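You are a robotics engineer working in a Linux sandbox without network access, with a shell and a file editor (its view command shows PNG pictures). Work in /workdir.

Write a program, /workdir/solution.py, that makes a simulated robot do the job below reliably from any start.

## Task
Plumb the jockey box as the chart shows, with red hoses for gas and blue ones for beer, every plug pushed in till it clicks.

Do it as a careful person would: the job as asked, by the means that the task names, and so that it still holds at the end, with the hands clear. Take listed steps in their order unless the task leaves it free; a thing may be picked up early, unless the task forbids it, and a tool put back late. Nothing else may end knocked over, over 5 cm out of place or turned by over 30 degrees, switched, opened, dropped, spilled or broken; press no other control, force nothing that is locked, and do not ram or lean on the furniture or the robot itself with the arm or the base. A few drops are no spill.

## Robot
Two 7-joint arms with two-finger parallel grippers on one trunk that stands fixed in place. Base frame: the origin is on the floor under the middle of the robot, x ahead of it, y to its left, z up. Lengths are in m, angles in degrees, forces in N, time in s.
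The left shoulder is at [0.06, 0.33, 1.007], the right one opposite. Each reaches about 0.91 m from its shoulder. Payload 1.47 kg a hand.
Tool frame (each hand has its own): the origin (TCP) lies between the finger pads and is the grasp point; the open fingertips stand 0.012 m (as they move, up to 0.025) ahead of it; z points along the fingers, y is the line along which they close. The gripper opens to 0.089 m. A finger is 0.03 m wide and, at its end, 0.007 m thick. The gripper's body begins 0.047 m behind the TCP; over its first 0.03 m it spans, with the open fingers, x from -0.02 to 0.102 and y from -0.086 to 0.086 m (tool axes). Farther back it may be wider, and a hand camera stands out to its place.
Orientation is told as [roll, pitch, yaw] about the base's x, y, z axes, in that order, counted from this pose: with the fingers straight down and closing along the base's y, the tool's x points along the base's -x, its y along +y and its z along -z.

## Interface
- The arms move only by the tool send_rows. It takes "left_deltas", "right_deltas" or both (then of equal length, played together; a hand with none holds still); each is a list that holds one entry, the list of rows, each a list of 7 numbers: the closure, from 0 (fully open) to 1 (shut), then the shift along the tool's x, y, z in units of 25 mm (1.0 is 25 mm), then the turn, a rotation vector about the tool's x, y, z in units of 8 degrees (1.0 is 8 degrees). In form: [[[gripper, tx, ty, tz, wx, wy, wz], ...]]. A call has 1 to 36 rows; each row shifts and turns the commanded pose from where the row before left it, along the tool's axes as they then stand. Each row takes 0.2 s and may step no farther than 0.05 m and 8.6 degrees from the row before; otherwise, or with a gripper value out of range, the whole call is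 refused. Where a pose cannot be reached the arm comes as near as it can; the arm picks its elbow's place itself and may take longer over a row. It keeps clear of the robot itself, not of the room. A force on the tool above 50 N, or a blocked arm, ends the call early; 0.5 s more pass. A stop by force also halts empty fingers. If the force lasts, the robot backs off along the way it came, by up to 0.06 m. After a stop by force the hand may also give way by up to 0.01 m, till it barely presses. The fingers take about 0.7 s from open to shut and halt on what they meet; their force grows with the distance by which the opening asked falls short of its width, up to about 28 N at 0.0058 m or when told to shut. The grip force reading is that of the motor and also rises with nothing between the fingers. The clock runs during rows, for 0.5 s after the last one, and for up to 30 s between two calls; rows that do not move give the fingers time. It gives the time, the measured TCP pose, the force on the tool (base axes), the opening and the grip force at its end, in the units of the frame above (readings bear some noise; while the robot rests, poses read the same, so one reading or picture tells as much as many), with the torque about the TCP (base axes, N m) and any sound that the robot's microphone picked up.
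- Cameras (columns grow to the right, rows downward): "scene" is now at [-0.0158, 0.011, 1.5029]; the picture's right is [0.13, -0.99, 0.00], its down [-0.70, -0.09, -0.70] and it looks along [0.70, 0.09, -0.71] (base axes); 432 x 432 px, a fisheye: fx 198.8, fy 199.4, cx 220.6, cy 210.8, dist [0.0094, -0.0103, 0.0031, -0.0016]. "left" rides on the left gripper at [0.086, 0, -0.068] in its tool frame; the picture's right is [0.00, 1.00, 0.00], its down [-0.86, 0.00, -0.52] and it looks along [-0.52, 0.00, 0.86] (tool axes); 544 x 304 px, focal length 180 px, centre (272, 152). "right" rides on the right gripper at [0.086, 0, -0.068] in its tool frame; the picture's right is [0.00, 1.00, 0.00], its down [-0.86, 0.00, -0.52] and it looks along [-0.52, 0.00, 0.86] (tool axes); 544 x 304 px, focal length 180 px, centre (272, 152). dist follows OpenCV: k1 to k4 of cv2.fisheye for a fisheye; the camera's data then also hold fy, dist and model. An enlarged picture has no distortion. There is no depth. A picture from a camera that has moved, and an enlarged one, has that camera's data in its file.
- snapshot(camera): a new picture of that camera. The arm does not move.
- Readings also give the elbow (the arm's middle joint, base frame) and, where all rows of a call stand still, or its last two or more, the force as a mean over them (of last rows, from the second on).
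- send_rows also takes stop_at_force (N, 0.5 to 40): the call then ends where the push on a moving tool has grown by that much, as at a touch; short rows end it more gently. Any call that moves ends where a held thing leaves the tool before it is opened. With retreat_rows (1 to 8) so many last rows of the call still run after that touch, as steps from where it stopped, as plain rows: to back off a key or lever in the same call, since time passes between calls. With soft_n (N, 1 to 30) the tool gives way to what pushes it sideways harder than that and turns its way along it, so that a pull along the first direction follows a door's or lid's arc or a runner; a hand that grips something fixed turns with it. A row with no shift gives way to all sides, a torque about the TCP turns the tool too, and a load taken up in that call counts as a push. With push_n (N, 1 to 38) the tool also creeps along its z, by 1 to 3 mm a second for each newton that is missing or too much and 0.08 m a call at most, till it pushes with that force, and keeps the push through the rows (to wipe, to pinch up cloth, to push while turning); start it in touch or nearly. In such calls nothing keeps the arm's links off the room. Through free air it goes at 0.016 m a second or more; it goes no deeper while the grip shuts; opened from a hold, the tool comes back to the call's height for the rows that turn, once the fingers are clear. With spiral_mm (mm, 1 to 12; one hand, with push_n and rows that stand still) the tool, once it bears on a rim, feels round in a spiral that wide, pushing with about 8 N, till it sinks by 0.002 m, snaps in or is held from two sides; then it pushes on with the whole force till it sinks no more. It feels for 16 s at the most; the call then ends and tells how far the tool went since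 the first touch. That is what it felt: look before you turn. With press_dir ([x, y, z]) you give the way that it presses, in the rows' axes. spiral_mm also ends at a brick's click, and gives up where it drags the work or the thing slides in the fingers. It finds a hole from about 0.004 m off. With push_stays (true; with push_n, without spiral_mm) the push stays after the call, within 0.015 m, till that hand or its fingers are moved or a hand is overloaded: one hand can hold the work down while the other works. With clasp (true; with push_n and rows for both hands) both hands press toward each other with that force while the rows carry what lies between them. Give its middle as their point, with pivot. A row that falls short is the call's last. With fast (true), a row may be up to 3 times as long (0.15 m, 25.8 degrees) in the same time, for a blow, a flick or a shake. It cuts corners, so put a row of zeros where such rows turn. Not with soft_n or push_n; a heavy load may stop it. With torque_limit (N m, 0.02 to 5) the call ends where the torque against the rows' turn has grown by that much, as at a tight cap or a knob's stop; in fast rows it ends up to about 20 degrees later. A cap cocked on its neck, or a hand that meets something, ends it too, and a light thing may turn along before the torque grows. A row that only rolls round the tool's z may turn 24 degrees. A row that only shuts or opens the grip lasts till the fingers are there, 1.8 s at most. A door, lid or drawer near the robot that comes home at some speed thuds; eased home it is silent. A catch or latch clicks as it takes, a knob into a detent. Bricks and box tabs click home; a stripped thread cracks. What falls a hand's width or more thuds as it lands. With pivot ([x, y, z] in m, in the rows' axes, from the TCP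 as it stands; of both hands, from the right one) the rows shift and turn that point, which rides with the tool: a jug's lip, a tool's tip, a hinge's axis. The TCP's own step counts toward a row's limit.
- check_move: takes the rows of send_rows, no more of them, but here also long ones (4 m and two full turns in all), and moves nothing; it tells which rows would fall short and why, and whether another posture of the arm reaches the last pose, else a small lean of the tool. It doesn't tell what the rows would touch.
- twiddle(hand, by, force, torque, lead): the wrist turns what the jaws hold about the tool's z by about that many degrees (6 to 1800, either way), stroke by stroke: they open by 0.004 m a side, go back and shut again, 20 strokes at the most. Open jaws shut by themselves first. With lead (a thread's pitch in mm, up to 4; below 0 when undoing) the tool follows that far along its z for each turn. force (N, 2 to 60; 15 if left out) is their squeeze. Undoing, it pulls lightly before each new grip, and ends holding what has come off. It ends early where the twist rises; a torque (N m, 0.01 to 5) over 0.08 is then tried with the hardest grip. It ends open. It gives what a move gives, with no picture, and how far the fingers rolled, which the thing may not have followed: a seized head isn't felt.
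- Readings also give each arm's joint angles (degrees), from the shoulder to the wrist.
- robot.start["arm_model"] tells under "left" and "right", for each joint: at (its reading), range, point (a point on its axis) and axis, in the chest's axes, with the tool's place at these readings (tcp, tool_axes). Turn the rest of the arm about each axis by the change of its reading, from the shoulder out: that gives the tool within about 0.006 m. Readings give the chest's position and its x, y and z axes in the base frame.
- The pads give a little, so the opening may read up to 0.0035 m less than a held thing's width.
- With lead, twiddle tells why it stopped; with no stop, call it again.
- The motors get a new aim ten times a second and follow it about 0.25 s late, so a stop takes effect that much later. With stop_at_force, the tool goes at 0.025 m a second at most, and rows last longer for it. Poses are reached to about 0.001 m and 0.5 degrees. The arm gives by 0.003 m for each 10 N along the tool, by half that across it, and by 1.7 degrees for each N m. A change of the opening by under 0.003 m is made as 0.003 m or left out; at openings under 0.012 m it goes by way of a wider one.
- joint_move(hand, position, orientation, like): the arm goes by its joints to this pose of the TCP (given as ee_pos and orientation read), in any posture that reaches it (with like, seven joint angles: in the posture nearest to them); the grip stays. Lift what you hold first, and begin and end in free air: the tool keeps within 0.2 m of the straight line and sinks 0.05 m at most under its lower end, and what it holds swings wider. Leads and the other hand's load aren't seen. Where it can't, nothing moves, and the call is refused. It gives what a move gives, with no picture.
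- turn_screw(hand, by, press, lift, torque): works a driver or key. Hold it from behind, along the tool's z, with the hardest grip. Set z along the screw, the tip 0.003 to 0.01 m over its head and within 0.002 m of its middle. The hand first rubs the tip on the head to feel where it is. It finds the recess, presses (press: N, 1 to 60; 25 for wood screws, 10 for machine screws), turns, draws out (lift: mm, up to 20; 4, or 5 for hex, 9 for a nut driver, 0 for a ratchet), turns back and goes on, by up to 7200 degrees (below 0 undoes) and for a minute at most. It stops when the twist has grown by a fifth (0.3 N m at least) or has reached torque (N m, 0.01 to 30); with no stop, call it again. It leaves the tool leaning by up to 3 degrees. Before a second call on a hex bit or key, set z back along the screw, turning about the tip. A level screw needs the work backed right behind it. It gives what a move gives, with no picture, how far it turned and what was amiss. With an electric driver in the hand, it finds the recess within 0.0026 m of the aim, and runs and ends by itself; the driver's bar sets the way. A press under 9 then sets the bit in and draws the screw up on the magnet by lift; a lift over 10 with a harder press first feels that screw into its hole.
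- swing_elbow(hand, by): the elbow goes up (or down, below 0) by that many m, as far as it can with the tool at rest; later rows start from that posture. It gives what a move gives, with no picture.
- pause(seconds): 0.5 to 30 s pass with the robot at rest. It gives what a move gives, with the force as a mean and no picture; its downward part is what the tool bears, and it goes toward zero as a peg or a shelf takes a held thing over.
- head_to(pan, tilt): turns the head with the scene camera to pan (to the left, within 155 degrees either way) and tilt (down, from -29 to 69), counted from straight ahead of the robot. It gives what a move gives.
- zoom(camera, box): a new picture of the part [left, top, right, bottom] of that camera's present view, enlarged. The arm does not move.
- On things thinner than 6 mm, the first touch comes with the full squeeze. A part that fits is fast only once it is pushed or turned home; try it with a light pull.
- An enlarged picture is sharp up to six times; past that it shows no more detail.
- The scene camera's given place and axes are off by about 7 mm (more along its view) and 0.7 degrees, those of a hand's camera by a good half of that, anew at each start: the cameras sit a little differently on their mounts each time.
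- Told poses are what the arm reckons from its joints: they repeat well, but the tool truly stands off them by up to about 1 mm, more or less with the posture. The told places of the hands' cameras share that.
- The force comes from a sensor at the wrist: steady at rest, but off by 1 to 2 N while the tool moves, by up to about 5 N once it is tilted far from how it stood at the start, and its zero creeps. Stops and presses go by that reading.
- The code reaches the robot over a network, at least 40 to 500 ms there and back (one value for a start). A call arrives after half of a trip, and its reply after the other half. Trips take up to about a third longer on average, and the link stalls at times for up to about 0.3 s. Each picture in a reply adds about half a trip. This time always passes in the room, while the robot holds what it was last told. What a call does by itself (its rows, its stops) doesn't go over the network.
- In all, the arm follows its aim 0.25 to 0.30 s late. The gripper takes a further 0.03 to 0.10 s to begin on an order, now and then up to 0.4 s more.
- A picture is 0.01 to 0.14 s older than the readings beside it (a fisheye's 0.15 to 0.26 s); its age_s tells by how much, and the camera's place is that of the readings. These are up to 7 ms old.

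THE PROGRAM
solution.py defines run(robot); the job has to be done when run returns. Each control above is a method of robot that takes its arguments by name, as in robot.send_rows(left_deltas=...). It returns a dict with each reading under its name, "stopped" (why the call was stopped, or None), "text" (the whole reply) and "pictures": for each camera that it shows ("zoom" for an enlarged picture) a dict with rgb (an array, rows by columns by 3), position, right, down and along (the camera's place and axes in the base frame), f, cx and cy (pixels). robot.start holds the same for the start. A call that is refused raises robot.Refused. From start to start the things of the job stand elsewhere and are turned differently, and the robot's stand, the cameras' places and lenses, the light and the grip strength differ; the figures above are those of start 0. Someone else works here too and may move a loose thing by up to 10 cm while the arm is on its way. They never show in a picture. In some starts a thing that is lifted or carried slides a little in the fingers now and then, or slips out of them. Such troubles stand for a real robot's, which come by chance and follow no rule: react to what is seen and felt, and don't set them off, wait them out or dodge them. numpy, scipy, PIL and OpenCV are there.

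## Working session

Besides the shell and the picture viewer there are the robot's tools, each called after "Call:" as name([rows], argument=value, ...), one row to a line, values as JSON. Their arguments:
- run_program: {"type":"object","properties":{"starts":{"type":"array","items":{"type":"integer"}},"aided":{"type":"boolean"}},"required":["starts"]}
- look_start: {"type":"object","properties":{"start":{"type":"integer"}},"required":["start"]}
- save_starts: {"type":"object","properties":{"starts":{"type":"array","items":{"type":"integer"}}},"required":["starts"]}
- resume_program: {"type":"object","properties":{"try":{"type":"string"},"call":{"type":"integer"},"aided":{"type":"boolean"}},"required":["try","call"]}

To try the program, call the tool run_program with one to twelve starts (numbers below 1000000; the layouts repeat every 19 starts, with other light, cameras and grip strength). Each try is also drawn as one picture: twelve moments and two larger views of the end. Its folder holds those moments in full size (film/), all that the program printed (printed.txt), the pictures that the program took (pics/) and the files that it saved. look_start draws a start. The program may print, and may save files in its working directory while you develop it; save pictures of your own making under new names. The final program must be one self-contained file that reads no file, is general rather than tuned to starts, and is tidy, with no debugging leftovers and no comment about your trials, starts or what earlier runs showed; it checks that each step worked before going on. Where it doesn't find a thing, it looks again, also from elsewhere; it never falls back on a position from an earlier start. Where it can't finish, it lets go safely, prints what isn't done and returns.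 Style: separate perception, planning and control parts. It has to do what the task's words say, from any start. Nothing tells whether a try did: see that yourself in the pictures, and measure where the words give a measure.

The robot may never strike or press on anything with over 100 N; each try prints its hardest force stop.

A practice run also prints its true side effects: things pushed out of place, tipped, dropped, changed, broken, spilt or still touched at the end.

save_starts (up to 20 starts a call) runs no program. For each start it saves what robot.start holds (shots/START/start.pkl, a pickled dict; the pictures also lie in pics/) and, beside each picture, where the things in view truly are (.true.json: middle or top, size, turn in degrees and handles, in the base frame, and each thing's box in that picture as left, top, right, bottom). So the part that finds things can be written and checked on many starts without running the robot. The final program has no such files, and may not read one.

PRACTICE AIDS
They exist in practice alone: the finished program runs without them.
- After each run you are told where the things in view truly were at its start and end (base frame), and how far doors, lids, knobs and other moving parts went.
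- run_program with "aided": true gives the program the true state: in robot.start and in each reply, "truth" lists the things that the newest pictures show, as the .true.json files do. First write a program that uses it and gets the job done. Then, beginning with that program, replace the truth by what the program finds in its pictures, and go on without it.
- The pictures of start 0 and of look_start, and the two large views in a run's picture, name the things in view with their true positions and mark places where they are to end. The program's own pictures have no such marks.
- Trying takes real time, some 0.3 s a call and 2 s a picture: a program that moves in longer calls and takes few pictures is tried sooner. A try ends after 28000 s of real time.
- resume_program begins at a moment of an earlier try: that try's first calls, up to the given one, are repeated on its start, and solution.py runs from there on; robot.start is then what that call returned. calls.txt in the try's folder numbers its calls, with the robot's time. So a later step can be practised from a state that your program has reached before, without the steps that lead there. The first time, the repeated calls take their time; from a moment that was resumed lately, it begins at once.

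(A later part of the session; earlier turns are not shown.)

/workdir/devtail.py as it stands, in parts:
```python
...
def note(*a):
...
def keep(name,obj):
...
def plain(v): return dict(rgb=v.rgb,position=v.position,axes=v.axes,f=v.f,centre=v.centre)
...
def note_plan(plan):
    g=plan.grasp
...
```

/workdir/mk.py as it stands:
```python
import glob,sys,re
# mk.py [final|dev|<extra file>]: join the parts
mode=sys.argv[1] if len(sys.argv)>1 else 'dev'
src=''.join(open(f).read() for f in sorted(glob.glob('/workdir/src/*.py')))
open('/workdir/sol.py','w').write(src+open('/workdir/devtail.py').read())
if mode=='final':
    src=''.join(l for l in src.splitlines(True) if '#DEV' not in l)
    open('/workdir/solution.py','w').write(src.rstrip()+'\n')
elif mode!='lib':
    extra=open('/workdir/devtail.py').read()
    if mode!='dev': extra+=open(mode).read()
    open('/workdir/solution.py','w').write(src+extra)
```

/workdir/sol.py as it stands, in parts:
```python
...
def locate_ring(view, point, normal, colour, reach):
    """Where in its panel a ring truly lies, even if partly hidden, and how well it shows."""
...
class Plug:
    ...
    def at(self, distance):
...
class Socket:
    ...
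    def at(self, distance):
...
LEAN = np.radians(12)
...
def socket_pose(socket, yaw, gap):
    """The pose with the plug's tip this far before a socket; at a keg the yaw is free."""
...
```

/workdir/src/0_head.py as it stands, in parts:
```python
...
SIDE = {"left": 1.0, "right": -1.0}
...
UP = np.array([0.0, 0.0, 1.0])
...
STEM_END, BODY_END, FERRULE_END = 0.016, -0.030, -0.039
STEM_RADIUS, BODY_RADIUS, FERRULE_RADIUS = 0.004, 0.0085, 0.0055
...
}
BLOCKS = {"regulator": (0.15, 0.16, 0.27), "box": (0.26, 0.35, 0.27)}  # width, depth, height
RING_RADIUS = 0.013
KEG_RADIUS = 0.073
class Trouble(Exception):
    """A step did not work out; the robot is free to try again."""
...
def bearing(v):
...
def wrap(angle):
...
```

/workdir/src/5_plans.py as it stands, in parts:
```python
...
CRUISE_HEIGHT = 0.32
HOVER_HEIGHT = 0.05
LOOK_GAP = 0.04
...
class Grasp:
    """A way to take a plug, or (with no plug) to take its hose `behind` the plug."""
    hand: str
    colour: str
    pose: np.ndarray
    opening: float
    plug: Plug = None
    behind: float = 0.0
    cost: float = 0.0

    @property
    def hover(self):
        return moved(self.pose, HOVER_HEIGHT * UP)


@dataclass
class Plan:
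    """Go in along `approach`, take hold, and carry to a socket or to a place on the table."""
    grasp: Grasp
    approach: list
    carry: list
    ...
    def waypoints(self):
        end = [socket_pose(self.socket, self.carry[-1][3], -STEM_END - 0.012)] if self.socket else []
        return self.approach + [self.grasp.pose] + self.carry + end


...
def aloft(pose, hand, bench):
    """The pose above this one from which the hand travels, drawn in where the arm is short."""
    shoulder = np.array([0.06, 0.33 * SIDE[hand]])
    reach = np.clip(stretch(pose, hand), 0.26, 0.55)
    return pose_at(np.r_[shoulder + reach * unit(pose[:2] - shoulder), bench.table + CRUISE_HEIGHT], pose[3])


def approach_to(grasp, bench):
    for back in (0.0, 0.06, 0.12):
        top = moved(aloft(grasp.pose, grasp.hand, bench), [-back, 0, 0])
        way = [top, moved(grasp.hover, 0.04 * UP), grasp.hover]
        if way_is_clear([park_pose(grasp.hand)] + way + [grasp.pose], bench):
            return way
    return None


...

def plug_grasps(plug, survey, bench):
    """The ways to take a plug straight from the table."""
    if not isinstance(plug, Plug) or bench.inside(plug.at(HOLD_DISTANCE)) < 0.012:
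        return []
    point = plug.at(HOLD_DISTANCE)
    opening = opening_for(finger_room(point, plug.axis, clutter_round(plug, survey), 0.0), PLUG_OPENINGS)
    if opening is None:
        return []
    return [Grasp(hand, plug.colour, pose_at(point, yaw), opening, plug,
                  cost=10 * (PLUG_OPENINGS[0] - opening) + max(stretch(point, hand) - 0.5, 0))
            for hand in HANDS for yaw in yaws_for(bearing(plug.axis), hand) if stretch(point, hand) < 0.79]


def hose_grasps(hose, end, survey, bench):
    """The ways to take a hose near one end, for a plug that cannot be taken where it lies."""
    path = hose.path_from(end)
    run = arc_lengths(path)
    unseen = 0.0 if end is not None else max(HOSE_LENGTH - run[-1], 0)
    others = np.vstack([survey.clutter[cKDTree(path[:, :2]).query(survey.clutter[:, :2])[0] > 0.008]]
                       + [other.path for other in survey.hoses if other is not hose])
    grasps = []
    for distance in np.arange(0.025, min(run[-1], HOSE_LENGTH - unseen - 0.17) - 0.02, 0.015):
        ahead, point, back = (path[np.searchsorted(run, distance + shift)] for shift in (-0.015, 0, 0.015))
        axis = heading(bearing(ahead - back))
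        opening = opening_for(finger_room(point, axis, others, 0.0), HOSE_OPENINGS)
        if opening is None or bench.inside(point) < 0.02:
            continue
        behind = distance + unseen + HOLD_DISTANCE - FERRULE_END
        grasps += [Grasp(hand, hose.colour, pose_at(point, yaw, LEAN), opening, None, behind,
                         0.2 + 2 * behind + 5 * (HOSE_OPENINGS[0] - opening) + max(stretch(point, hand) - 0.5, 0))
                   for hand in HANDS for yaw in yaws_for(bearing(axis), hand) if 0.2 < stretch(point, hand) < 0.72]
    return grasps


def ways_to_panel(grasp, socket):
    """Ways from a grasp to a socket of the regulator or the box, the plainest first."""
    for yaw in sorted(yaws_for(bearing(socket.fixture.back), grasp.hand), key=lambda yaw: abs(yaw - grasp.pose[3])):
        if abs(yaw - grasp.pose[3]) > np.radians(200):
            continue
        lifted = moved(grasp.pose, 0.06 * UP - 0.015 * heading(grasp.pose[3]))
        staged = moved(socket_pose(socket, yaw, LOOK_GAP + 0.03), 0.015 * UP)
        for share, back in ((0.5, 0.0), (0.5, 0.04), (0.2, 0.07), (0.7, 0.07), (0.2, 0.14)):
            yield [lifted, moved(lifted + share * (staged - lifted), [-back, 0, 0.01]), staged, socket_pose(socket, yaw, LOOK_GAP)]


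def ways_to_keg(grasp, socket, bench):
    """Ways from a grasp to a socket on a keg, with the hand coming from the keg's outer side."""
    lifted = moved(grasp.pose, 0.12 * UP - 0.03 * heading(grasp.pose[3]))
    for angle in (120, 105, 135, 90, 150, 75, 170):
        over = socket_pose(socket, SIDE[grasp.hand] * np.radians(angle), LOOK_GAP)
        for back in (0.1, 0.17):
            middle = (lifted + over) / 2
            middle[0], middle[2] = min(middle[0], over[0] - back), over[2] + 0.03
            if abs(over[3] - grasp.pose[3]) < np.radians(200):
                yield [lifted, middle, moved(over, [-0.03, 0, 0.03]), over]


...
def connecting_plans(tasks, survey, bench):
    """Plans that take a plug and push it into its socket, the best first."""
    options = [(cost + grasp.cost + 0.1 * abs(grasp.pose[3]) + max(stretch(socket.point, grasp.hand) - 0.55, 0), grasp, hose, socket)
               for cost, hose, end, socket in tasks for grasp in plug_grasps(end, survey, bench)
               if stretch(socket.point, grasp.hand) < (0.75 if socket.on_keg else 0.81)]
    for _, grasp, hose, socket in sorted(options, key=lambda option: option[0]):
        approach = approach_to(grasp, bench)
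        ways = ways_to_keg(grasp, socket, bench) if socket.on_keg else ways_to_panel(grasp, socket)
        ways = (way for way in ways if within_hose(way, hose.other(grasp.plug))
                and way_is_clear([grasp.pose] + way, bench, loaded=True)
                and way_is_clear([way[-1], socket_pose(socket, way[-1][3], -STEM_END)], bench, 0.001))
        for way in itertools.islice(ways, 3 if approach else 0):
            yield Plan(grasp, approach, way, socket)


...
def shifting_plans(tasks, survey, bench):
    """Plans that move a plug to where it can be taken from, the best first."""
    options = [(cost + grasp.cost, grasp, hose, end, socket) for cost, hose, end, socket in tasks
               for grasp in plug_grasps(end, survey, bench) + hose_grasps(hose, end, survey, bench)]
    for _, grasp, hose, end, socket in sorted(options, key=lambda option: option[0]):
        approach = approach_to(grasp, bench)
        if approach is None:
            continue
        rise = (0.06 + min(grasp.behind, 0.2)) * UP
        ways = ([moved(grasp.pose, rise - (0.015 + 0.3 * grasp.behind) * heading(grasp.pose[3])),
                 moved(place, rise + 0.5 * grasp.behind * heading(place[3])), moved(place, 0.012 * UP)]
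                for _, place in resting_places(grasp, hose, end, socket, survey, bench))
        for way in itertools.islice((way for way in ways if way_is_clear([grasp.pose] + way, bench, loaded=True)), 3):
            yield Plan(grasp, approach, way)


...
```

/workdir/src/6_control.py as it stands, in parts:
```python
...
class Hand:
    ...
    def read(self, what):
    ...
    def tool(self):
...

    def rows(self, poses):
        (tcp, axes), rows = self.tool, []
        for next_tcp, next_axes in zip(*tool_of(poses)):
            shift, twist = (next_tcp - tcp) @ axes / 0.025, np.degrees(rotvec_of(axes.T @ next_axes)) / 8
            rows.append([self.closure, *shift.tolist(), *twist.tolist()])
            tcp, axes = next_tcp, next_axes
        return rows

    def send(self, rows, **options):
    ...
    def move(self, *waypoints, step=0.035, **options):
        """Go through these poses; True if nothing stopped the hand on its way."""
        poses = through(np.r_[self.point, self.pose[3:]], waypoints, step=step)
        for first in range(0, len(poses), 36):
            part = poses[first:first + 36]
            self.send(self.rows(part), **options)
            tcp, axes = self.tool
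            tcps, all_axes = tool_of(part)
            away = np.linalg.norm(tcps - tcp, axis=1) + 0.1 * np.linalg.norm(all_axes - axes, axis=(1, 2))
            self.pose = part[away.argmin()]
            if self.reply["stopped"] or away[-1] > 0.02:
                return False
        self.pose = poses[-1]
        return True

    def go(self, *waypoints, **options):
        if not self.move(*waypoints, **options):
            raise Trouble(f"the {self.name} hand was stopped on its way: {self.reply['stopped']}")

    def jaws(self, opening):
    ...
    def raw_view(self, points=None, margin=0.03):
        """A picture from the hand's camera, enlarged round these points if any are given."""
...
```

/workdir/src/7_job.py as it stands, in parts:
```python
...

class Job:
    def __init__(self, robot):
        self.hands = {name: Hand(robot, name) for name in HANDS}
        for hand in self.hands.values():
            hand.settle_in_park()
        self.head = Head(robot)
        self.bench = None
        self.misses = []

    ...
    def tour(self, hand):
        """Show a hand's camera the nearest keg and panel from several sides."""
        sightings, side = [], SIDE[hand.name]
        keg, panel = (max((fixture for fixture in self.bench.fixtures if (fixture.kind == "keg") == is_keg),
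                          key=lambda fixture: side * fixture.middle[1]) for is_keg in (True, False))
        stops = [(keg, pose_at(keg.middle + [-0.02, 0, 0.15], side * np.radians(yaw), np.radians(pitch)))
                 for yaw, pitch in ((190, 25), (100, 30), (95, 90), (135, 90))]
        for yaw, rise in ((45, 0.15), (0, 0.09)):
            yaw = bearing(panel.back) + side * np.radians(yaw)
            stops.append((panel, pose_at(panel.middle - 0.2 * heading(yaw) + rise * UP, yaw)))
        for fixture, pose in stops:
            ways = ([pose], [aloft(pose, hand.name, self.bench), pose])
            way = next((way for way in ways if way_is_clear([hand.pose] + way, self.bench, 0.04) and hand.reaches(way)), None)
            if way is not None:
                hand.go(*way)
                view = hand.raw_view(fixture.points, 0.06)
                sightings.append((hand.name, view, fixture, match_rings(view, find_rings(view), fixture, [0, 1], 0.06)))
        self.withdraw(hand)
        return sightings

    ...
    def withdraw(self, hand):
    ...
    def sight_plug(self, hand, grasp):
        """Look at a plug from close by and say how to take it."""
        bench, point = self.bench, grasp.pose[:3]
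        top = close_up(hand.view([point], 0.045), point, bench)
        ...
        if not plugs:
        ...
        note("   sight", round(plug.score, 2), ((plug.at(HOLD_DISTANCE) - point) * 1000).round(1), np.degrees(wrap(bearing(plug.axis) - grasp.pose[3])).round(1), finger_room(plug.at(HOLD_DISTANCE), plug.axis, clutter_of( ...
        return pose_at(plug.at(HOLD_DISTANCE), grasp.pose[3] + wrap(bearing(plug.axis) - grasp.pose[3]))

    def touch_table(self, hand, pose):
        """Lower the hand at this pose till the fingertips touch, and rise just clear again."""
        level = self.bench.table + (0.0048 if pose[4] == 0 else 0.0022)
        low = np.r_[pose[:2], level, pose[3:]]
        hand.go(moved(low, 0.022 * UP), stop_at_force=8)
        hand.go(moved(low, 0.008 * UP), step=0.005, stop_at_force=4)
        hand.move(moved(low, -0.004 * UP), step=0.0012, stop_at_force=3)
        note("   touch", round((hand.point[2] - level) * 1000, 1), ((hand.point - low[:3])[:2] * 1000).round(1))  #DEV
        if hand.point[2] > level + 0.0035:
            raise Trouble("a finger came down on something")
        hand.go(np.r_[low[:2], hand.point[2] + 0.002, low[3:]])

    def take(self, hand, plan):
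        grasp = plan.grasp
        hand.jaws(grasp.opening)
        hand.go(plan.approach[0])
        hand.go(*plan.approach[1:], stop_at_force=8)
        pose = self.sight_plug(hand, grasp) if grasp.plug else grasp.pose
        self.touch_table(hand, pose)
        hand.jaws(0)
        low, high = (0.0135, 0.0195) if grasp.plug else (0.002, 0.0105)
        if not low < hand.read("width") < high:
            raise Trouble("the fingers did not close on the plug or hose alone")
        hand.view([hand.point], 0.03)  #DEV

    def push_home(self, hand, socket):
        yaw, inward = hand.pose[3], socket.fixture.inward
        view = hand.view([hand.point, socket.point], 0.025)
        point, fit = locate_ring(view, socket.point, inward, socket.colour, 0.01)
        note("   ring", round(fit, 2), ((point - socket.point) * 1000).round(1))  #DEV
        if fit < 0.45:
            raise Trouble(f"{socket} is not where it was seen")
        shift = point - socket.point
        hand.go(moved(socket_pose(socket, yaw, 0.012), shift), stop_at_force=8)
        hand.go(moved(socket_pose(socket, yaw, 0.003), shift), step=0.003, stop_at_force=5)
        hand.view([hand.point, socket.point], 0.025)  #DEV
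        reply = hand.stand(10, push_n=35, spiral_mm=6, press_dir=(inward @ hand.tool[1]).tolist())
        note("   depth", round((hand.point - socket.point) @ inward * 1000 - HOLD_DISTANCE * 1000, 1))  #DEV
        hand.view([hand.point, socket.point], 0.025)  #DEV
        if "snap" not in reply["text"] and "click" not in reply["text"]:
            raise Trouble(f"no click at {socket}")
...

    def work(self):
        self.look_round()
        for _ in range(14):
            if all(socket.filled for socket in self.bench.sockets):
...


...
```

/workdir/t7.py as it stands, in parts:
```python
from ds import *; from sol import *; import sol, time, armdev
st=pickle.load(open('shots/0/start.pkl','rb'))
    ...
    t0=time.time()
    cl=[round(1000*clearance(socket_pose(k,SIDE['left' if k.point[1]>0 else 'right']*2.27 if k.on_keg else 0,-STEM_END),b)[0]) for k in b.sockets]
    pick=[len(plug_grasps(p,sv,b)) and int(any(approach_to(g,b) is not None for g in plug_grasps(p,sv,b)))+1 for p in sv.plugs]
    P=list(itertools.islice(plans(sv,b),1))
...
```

Call:
resume_program(try="runs/014_start46", call=82)

```text
start 46: the program ran to its end; ended at 166 s after 60 calls; force stops 0; side effects: jockey red hose a is still touched; picture: runs/018_start46/film.png
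truly, at the start (base frame, m): blue hose middle [0.269, -0.063, 0.744]; blue hose plug middle [0.249, 0.283, 0.748], turned -179.0 degrees; blue hose plug middle [0.287, -0.407, 0.748], turned 179.0 degrees; red hose middle [0.343, 0.139, 0.748]; red hose plug middle [0.355, 0.476, 0.748], turned 167.0 degrees; red hose plug middle [0.363, -0.201, 0.749], turned -92.0 degrees; blue hose middle [0.367, -0.083, 0.744]; blue hose plug middle [0.372, 0.261, 0.748], turned -178.0 degrees; blue hose plug middle [0.359, -0.426, 0.748], turned -159.0 degrees; red hose middle [0.395, -0.01, 0.744]; red hose plug middle [0.39, 0.335, 0.748], turned 178.0 degrees; red hose plug middle [0.399, -0.356, 0.748], turned 179.0 degrees; twin gas regulator middle [0.551, 0.149, 0.873], turned -90.0 degrees; small stout keg middle [0.521, 0.338, 0.823], turned -72.0 degrees
truly, at the end (base frame, m): blue hose middle [0.258, -0.065, 0.744]; blue hose plug middle [0.234, 0.275, 0.748], turned 9.0 degrees; blue hose plug middle [0.287, -0.407, 0.748], turned 113.0 degrees; red hose middle [0.317, 0.045, 0.756]; red hose plug middle [0.46, 0.117, 0.793], turned -155.0 degrees; red hose plug middle [0.378, -0.225, 0.749], turned -91.0 degrees; blue hose middle [0.367, -0.083, 0.744]; blue hose plug middle [0.372, 0.261, 0.748], turned 175.0 degrees; blue hose plug middle [0.359, -0.426, 0.748], turned 169.0 degrees; red hose middle [0.395, -0.01, 0.744]; red hose plug middle [0.39, 0.335, 0.748], turned 178.0 degrees; red hose plug middle [0.399, -0.356, 0.748], turned 179.0 degrees; twin gas regulator middle [0.551, 0.149, 0.873], turned -90.0 degrees; small stout keg middle [0.521, 0.338, 0.823], turned -72.0 degrees; jockey box middle [0.687, -0.085, 0.874], turned -91.0 degrees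; plumbing chart middle [0.787, 0.346, 0.943], turned -72.0 degrees
[0, 0, 0.0015] [11.   0.4  0.7] [-6.1 -0.2 -0.3]
[0, 0, 0.0025] [11.1  0.9  0.8] [-5.  -0.3 -2.5]
[0, 0, 0.0035] [0.4 0.2 3. ] [-0.4 -0.2  0.3]
[0, 0, -0.0015] [ 0.6  0.2 -2.5] [-0.2 -0.1  0. ]
[0, 0, -0.0025] [ 0.4 -0.3 -3.7] [-0.2  0.   0. ]
[0, 0, -0.0035] [ 0.4 -0.2 -3.9] [-0.1 -0.1  0.3]
[0, 0.002, 0] [ 0.6  2.3 -1. ] [-0.5 -0.2  0.2]
[0, -0.002, 0] [ 0.5 -1.9 -1.2] [-0.3 -0.1  0.2]
[0, 0.003, 0] [ 0.6  3.2 -1. ] [-0.7  0.1  0. ]
0 [ 1.5  0.1 -0. ] -12.1 [0.8, 0.0, 0.2] 0.09 False
1 [3.2 0.3 0.1] -12.1 [-2.5, 0.5, 2.4] 0.0 False
2 [5.1 0.5 0.3] -12.0 [-2.9, 0.4, 2.1] 0.02 False
3 [5.7 0.5 0.7] -11.9 [-3.2, 0.4, 1.8] 0.06 False
4 [6.6 0.4 0.7] -11.8 [-7.2, 1.1, 3.5] 0.05 False
5 [9.4 0.5 0.6] -11.7 [-3.7, 0.7, 0.2] 0.09 False
6 [10.8  0.4  0.6] -11.7 [-5.2, 0.7, 0.4] 0.09 False
7 [11.8  0.6  0.8] -11.6 [-8.8, 1.0, 2.4] 0.08 False
8 [12.3  0.7  0.8] -11.5 [-11.3, 1.2, 3.7] 0.1 False
9 [12.4  0.8  1.1] -11.2 [-12.8, 0.6, 2.8] 0.15 False
10 [13.2  0.6  1. ] -11.1 [-16.5, 0.6, 4.5] 0.18 False
11 [13.7  0.8  1.1] -10.9 [-17.9, -1.1, 2.7] 0.25 False
12 [17.5  0.7  1.2] -11.0 [-13.9, -0.2, 0.2] 0.26 True
```

```bash
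cd /workdir; cat > src/4_model.py <<'EOF'


# ======================================================================================
# Planning
# ======================================================================================
# A pose is (x, y, z, yaw, pitch) of the point between a hand's fingertips. At pitch 0 the
# fingers point down and the camera is behind them, seen along the yaw. A plug is held
# across the fingers with its tip pointing away from the camera. The hand leans back from
# the plug, most of all for the tall box, to keep the gripper's body off the panel.

HOLD_POINT = np.array([0.0, 0.0, 0.0213])
HOLD_DISTANCE = -0.019
LEANS = {"regulator": np.radians(16), "box": np.radians(24), "keg": np.radians(16)}
FINGERS_DOWN = np.diag([-1.0, 1.0, -1.0])


def pose_at(point, yaw, pitch=0.0):
    return np.r_[point, yaw, pitch]


def moved(pose, shift):
    return pose + np.r_[shift, 0, 0]


def axes_at(yaw, pitch):
    return Rotation.from_euler("yz", np.stack([pitch, yaw], -1)).as_matrix()


def tool_of(pose):
    """The TCP and the tool's axes for a pose, or for many."""
    axes = axes_at(pose[..., 3], pose[..., 4]) @ FINGERS_DOWN
    return pose[..., :3] - axes @ HOLD_POINT, axes


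def through(start, waypoints, step=0.035, twist=0.125):
    """Poses in even steps from `start` through the waypoints."""
    poses = []
    for stop in waypoints:
        change = stop - start
        count = max(1, int(np.ceil(max(np.linalg.norm(change[:3]) / step, np.linalg.norm(change[3:]) / twist))))
        poses.append(start + change * np.arange(1, count + 1)[:, None] / count)
        start = stop
    return np.vstack(poses)


def park_pose(hand):
    """Where a hand waits, out of the head camera's way."""
    return pose_at([0.20, 0.55 * SIDE[hand], 1.13], SIDE[hand] * np.pi / 4)


def fingertip_drop(pitch):
    """How far the lowest corner of a fingertip is below the point between the fingertips."""
    return 0.003 * np.cos(pitch) + 0.015 * abs(np.sin(pitch))


@dataclass
class Grip:
    """How a plug sits in a hand: the lean, and its tip's place (along, left, up) from the fingers."""
    lean: float
    tip: np.ndarray

    @classmethod
    def off_table(cls, lean):
        return cls(lean, np.array([STEM_END - HOLD_DISTANCE, 0.0, BODY_RADIUS - 0.001 - fingertip_drop(lean)]))

    def pose_before(self, socket, yaw, gap):
        """The pose with the plug's tip this far before a socket; at a keg the yaw is free."""
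        if not socket.on_keg:
            yaw += wrap(bearing(socket.fixture.back) - yaw)
        dip = np.pi / 2 * socket.on_keg
        return pose_at(socket.at(-gap) - axes_at(yaw, dip) @ self.tip, yaw, dip - self.lean)


# ---- Room for the hand ---------------------------------------------------------------

# The hand with its jaws nearly shut, as balls (x, y, z, radius) in the tool's frame.
HAND_SHAPE = np.array([(x, side * y, z, radius) for side in (1, -1) for x, y, z, radius in [
    (0, 0.011, 0.012, 0.014), (0, 0.015, -0.012, 0.015), (0, 0.045, -0.048, 0.016),
    (0, 0.024, -0.078, 0.027), (0, 0.024, -0.11, 0.027), (0, 0.024, -0.14, 0.027),
    (-0.04, 0.01, -0.088, 0.017), (-0.04, 0.01, -0.125, 0.017),
    (0, 0.012, -0.18, 0.04), (0, 0, -0.23, 0.042), (0, 0, -0.28, 0.05),
    (0.088, 0, -0.072, 0.02), (0.05, 0, -0.11, 0.016)]])


def distance_to_fixtures(points, bench):
    """How far these points are from the kegs, the regulator, the box and the plugs in them."""
    def outside(*excess):
        return np.linalg.norm(np.maximum(excess, 0), axis=0) + np.minimum(np.max(excess, axis=0), 0)

    height, distances = points[..., 2] - bench.table, []
    for fixture in bench.fixtures:
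        offset = points - fixture.middle
        if fixture.kind == "keg":
            away = np.linalg.norm(offset[..., :2], axis=-1)
            distances += [outside(away - KEG_RADIUS, height - 0.115), outside(away - 0.06, offset[..., 2])]
        for front, rear, width, top in BLOCKS.get(fixture.kind, ()):
            distances.append(outside(np.abs(offset @ fixture.back - (front + rear) / 2) - (rear - front) / 2,
                                     np.abs(offset @ np.cross(fixture.back, UP)) - width / 2, height - top))
    for socket in bench.sockets:
        if socket.filled:
            distances += [np.linalg.norm(points - socket.at(-run), axis=-1) - 0.009 for run in (0.01, 0.025, 0.04)]
    return np.min(distances, axis=0)


def clearance(poses, bench):
    """The least distance of the hand from the fixtures at each of these poses."""
    tcps, axes = tool_of(np.atleast_2d(poses))
    balls = tcps[:, None] + np.einsum("nij,bj->nbi", axes, HAND_SHAPE[:, :3])
    return (distance_to_fixtures(balls, bench) - HAND_SHAPE[:, 3]).min(1)


def way_is_clear(waypoints, bench, margin=0.006, loaded=False):
    poses = np.vstack([waypoints[0], through(waypoints[0], waypoints[1:], step=0.012)])
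    tips = poses[3:, :3] + 0.033 * axes_at(poses[3:, 3], poses[3:, 4] + LEANS["keg"])[..., 0]
    if loaded and distance_to_fixtures(tips, bench).min() < 0.004:
        return False
    return clearance(poses, bench).min() > margin


def finger_room(point, axis, clutter, inner):
    """How far from a grasp's middle line the nearest thing lies that a finger could land on."""
    offset = (clutter - point)[:, :2]
    along, across = offset @ axis[:2], np.abs(offset @ np.cross(UP, axis)[:2])
    return float(np.min(across[(np.abs(along) < 0.018) & (across > inner)], initial=0.05))
EOF
python - <<'EOF'
s=open('src/0_head.py').read()
a=s.index('BLOCKS = '); b=s.index('RING_RADIUS =')
s=s[:a]+'''# Their shapes as blocks: front and rear (counted from the sockets), width and height.
BLOCKS = {"regulator": [(0.0, 0.16, 0.15, 0.135), (0.018, 0.16, 0.15, 0.27)], "box": [(0.0, 0.35, 0.26, 0.27)]}
'''+s[b:]
open('src/0_head.py','w').write(s)

s=open('src/5_plans.py').read()
s=s.replace('''        return moved(self.pose, HOVER_HEIGHT * UP)
''','''        return moved(self.pose, HOVER_HEIGHT * UP)

    @property
    def grip(self):
        return Grip.off_table(-self.pose[4])
''')
s=s.replace("[socket_pose(self.socket, self.carry[-1][3], -STEM_END - 0.012)]","[self.grasp.grip.pose_before(self.socket, self.carry[-1][3], -STEM_END - 0.012)]")
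s=s.replace("bench.table + CRUISE_HEIGHT], pose[3])","bench.table + CRUISE_HEIGHT], pose[3], -0.15)")
s=s.replace("def plug_grasps(plug, survey, bench):","def plug_grasps(plug, lean, survey, bench):")
s=s.replace("pose_at(point, yaw), opening, plug,","pose_at(point, yaw, -lean), opening, plug,")
s=s.replace("pose_at(point, yaw, LEAN)","pose_at(point, yaw)")
s=s.replace("socket_pose(socket, yaw, LOOK_GAP + 0.03)","grasp.grip.pose_before(socket, yaw, LOOK_GAP + 0.025)")
s=s.replace("""            yield [lifted, moved(lifted + share * (staged - lifted), [-back, 0, 0.01]), staged, socket_pose(socket, yaw, LOOK_GAP)]""",
"""            middle = moved(lifted + share * (staged - lifted), [-back, 0, 0.01])
            yield [lifted, middle, staged, grasp.grip.pose_before(socket, yaw, LOOK_GAP)]""")
s=s.replace("socket_pose(socket, SIDE","grasp.grip.pose_before(socket, SIDE").replace("socket_pose(socket, way","grasp.grip.pose_before(socket, way")
s=s.replace("for grasp in plug_grasps(end, survey, bench)\n","for grasp in plug_grasps(end, LEANS[socket.fixture.kind], survey, bench)\n")
s=s.replace("for grasp in plug_grasps(end, survey, bench) +","for grasp in plug_grasps(end, np.radians(10), survey, bench) +")
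s=s.replace('''    for back in (0.0, 0.06, 0.12):
        top = moved(aloft(grasp.pose, grasp.hand, bench), [-back, 0, 0])
        way = [top, moved(grasp.hover, 0.04 * UP), grasp.hover]
        if way_is_clear([park_pose(grasp.hand)] + way + [grasp.pose], bench):
            return way
    return None
''','''    """A way from the waiting place to just over a grasp, or None if the hand has no room there."""
    if way_is_clear([grasp.hover, grasp.pose], bench, 0.004):
        for back in (0.0, 0.05, 0.1):
            top = moved(aloft(grasp.pose, grasp.hand, bench), [-back, 0, 0])
            way = [top, moved(grasp.hover, [-back / 3, 0, 0.04]), grasp.hover]
            if way_is_clear([park_pose(grasp.hand)] + way, bench, 0.004):
                return way
    return None
''')
s=s.replace("way_is_clear([grasp.pose] + way, bench, loaded=True)","way_is_clear([grasp.pose] + way, bench, 0.004, loaded=True)")
open('src/5_plans.py','w').write(s)

s=open('src/6_control.py').read()
s=s.replace('''    def go(self''','''    def nudge(self, shift):
        """Shift the hand's aim a little, whatever it presses on."""
        return self.send([[self.closure, *(shift @ self.tool[1] / 0.025).tolist(), 0.0, 0.0, 0.0]])

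    def go(self''')
s=s.replace('''    def rows(self''','''    @property
    def force(self):
        return self.read("ft_force")

    @property
    def here(self):
        """The pose last asked for, at the measured place."""
        return np.r_[self.point, self.pose[3:]]

    def rows(self''')
s=s.replace("through(np.r_[self.point, self.pose[3:]], waypoints","through(self.here, waypoints")
s=s.replace("was stopped on its way: {self.reply['stopped']}\")","was stopped on its way\")")
open('src/6_control.py','w').write(s)

s=open('src/7_job.py').read()
s=s.replace("((190, 25), (100, 30), (95, 90), (135, 90))","((190, 13), (100, 18), (95, 75), (135, 75))")
s=s.replace("rise * UP, yaw)))","rise * UP, yaw, -0.2)))")
s=s.replace("hand.raw_view(fixture.points, 0.06)","hand.raw_view(fixture.points, 0.07)")
s=s.replace("grasp.pose[3] + wrap(bearing(plug.axis) - grasp.pose[3]))\n\n    def touch","grasp.pose[3] + wrap(bearing(plug.axis) - grasp.pose[3]), grasp.pose[4])\n\n    def touch")
a=s.index('    def touch_table'); b=s.index('    def work(')
s=s[:a]+'''    def touch_table(self, hand, pose):
        """Lower the hand at this pose till the fingertips just touch the table."""
        level = self.bench.table + fingertip_drop(pose[4])
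        low = np.r_[pose[:2], level, pose[3:]]
        hand.go(moved(low, 0.024 * UP), stop_at_force=8)
        hand.go(moved(low, 0.0035 * UP), step=0.003, stop_at_force=4)
        rest = hand.force[2]
        for _ in range(9):
            hand.nudge(np.r_[0.5 * (low[:2] - hand.point[:2]), -0.001])
            if hand.force[2] - rest > 1.3:
                break
        note("   touch", round((hand.point[2] - level) * 1000, 1), ((hand.point - low[:3])[:2] * 1000).round(1), round(hand.point[2] - fingertip_drop(pose[4]), 4))  #DEV
        if abs(hand.point[2] - level) > 0.004:
            raise Trouble("the fingertips did not come down on the table")
        hand.nudge((0.0005 + 0.0003 * (hand.force[2] - rest)) * UP)

    def take(self, hand, plan):
        grasp = plan.grasp
        hand.jaws(grasp.opening)
        hand.go(plan.approach[0])
        hand.go(*plan.approach[1:], stop_at_force=8)
        pose = self.sight_plug(hand, grasp) if grasp.plug else grasp.pose
        self.touch_table(hand, pose)
        hand.jaws(0)
        low, high = (0.0135, 0.0195) if grasp.plug else (0.002, 0.0105)
        if not low < hand.read("width") < high:
            raise Trouble("the fingers did not close on the plug or hose alone")
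        grip = grasp.grip
        grip.tip[2] = self.bench.table + BODY_RADIUS - hand.point[2]
        note_held(hand, "taken", grip)  #DEV
        return grip

    def find_mouth(self, hand, socket, start):
        """Bring the plug's tip into the socket, feeling round the place where it should be."""
        inward, axes = socket.fixture.inward, axes_at(start[3], np.pi / 2 * socket.on_keg)
        for left, up in SEARCH:
            aim = moved(start, axes @ [0, left, up])
            hand.go(aim, step=0.004, stop_at_force=8)
            hand.go(aim)
            hand.move(moved(aim, (START_GAP + 0.008) * inward), step=0.0016, stop_at_force=9)
            depth = (hand.point - start[:3]) @ inward - START_GAP
            note("   mouth", left, up, round(depth * 1000, 1))  #DEV
            if depth > 0.003:
                return True
            hand.go(moved(hand.here, -0.003 * inward))
        return False

    def press_in(self, hand, socket, rest):
        """Push straight on, giving way sideways, till the plug clicks."""
        inward = socket.fixture.inward
        for _ in range(16):
            force = hand.force - rest
            if -force @ inward > 36:
                break
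            reply = hand.nudge(0.0028 * inward + 0.00015 * (force - inward * (force @ inward)))
            if "snap" in reply["text"] or "click" in reply["text"]:
                return True
        return False

    def push_home(self, hand, socket, grip):
        yaw, inward, rest = hand.pose[3], socket.fixture.inward, hand.force
        view = hand.view([hand.point, socket.point], 0.025)
        point, fit = locate_ring(view, socket.point, inward, socket.colour, 0.01)
        note("   ring", round(fit, 2), ((point - socket.point) * 1000).round(1))  #DEV
        note_held(hand, "standoff", grip)  #DEV
        if fit < 0.45:
            raise Trouble(f"{socket} is not where it was seen")
        start = moved(grip.pose_before(socket, yaw, START_GAP), point - socket.point)
        clicked = self.find_mouth(hand, socket, start) and self.press_in(hand, socket, rest)
        note("   depth", round(((hand.point - start[:3]) @ inward - START_GAP) * 1000, 1), (hand.force - rest).round(1))  #DEV
        hand.nudge(0.0004 * (hand.force - rest))
        if not clicked:
            hand.move(moved(hand.here, -0.04 * inward), step=0.005)
            raise Trouble(f"no click at {socket}")
        socket.filled = True

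    def put_back(self, hand, plan):
        """Carry what the hand still holds back to where it lay."""
        way = [plan.grasp.hover] + plan.carry
        nearest = int(np.argmin([np.linalg.norm(pose[:3] - hand.point) for pose in way]))
        if hand.move(*way[nearest::-1], stop_at_force=10):
            self.set_down(hand)

    def set_down(self, hand):
        low = np.r_[hand.pose[:2], self.bench.table + fingertip_drop(hand.pose[4]) + 0.002, hand.pose[3:]]
        hand.move(low, step=0.004, stop_at_force=4)

    def let_go(self, hand, opening=0.032):
        hand.jaws(opening)
        hand.move(moved(hand.here, -0.08 * hand.tool[1][:, 2]), stop_at_force=8)

    def carry_out(self, plan):
        hand, holding = self.hands[plan.grasp.hand], False
        note_plan(plan)  #DEV
        try:
            grip = self.take(hand, plan)
            holding = True
            hand.go(*plan.carry, stop_at_force=10)
            if plan.socket:
                self.push_home(hand, plan.socket, grip)
            else:
                self.set_down(hand)
        except Trouble as trouble:
            print(f"{trouble}; trying again")
            note("TROUBLE", trouble)  #DEV
            self.misses.append(plan.grasp.pose[:3])
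            if holding:
                self.put_back(hand, plan)
        self.let_go(hand, plan.grasp.opening)
        self.withdraw(hand)

'''+s[b:]
s=s.replace("class Job:","""START_GAP = 0.004
SEARCH = 0.001 * np.array([(0, 0), (0, 2), (0, -2), (0, 4), (0, -4), (2, 1), (-2, 1), (2, -1.5), (-2, -1.5)])


class Job:""")
s=s.replace("range(14)","range(13)")
open('src/7_job.py','w').write(s)
EOF
cat >> devtail.py <<'EOF'
_H=[0]
def note_held(hand,what,grip):
    _H[0]+=1
    v=hand.view([hand.point],0.03)
    keep(f'held{_H[0]:02d}',dict(view=plain(v),tool=hand.tool,lean=grip.lean,tip=grip.tip.copy(),what=what,width=hand.read('width'),hand=hand.name))
    note(f'   held{_H[0]:02d}',what,(grip.tip*1000).round(1),'call',getattr(hand.robot,'_n',''))
EOF
sed -i "s/socket_pose(k,/Grip.off_table(LEANS[k.fixture.kind]).pose_before(k,/; s/plug_grasps(p,sv,b)/plug_grasps(p,0.28,sv,b)/g; s/, armdev//; /armdev/d" t7.py
python mk.py dev; python t7.py | cut -c1-110
```

```text
3 [8, 8, 9, 9, 8, 8, 8, 8] [1, 2, 2, 0, 2, 2, 2, 2] 0.0 PLAN left red plug [0.519 0.282 0.748] 70 0.032 -> the
0.08497738838195801
PLAN left red plug [0.519 0.282 0.748] 70 0.032 ->  [0.495 0.2   0.76 ] 70
4 [8, 8, 9, 9, 8, 8, 8, 8] [1, 2, 2, 2, 2, 1, 2, 2] 0.0 PLAN right blue plug [ 0.428 -0.554  0.748] -101 0.032
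5 [8, 8, 9, 9, 8, 8, 8, 8] [2, 2, 0, 0, 0, 2, 1, 2] 0.0 PLAN left red plug [0.493 0.437 0.748] 80 0.032 -> the
6 [8, 8, 9, 9, 8, 8, 8, 8] [2, 2, 2, 1, 1, 2, 2, 2] 0.0 PLAN left red plug [0.463 0.373 0.748] 97 0.032 -> the
7 [8, 8, 9, 9, 8, 8, 8, 8] [0, 0, 2, 2, 2, 2, 2, 2] 0.0 PLAN left red plug [0.476 0.491 0.748] 91 0.032 -> the
8 [8, 8, 9, 9, 8, 8, 8, 8] [0, 2, 2, 2, 0, 2, 2, 2] 0.0 PLAN left red plug [0.394 0.313 0.748] 91 0.032 -> the
9 [8, 8, 9, 9, 8, 8, 8, 8] [2, 1, 2, 2, 2, 2, 2, 1] 0.0 PLAN left red plug [0.389 0.348 0.748] 91 0.032 -> the
10 [8, 8, 9, 9, 8, 8, 8, 8] [1, 2, 0, 0, 2, 2, 2, 0] 0.0 PLAN right blue plug [ 0.276 -0.43   0.748] -89 0.032
11 [8, 8, 9, 9, 8, 8, 8, 8] [0, 2, 0, 1, 2, 2, 2, 2] 0.0 PLAN left red plug [0.337 0.373 0.748] 85 0.032 -> th
12 [8, 8, 9, 9, 8, 8, 8, 8] [2, 2, 2, 1, 2, 2, 2, 2] 0.0 PLAN left red plug [0.365 0.345 0.748] 97 0.032 -> th
13 [8, 8, 9, 9, 8, 8, 8, 8] [2, 2, 2, 1, 2, 2, 2, 2] 0.0 PLAN left red plug [0.325 0.348 0.748] 91 0.032 -> th
14 [8, 8, 9, 9, 8, 8, 8, 8] [2, 0, 2, 1, 1, 2, 2, 1] 0.0 PLAN left red plug [0.373 0.405 0.748] 91 0.032 -> th
15 [8, 8, 9, 9, 8, 8, 8, 8] [0, 1, 2, 1, 2, 2, 2, 0] 0.0 PLAN left red plug [0.358 0.296 0.748] 94 0.032 -> th
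16 [8, 8, 9, 9, 8, 8, 8, 8] [2, 2, 1, 2, 2, 0, 2, 2] 0.0 PLAN left red plug [0.477 0.415 0.748] 82 0.032 -> th
17 [8, 8, 9, 9, 8, 8, 8, 8] [1, 1, 2, 2, 2, 2, 2, 2] 0.0 PLAN left red plug [0.382 0.498 0.748] 86 0.032 -> th
18 [8, 8, 9, 9, 8, 8, 8, 8] [0, 1, 1, 2, 2, 2, 0, 2] 0.0 PLAN right blue plug [ 0.349 -0.285  0.748] -91 0.032
0 [8, 8, 9, 9, 8, 8, 8, 8] [2, 0, 2, 2, 0, 2, 2, 2] 0.0 PLAN left red plug [0.601 0.471 0.748] 93 0.032 -> the
1 [8, 8, 9, 9, 8, 8, 8, 8] [1, 2, 1, 1, 2, 1, 0, 2] 0.0 PLAN right blue plug [ 0.297 -0.286  0.748] -99 0.032 
2 [8, -9, 9, 9, 8, 8, 8, 8] [2, 2, 2, 2, 0, 2, 2, 2] 0.0 PLAN right blue plug [ 0.501 -0.475  0.748] -93 0.032
```

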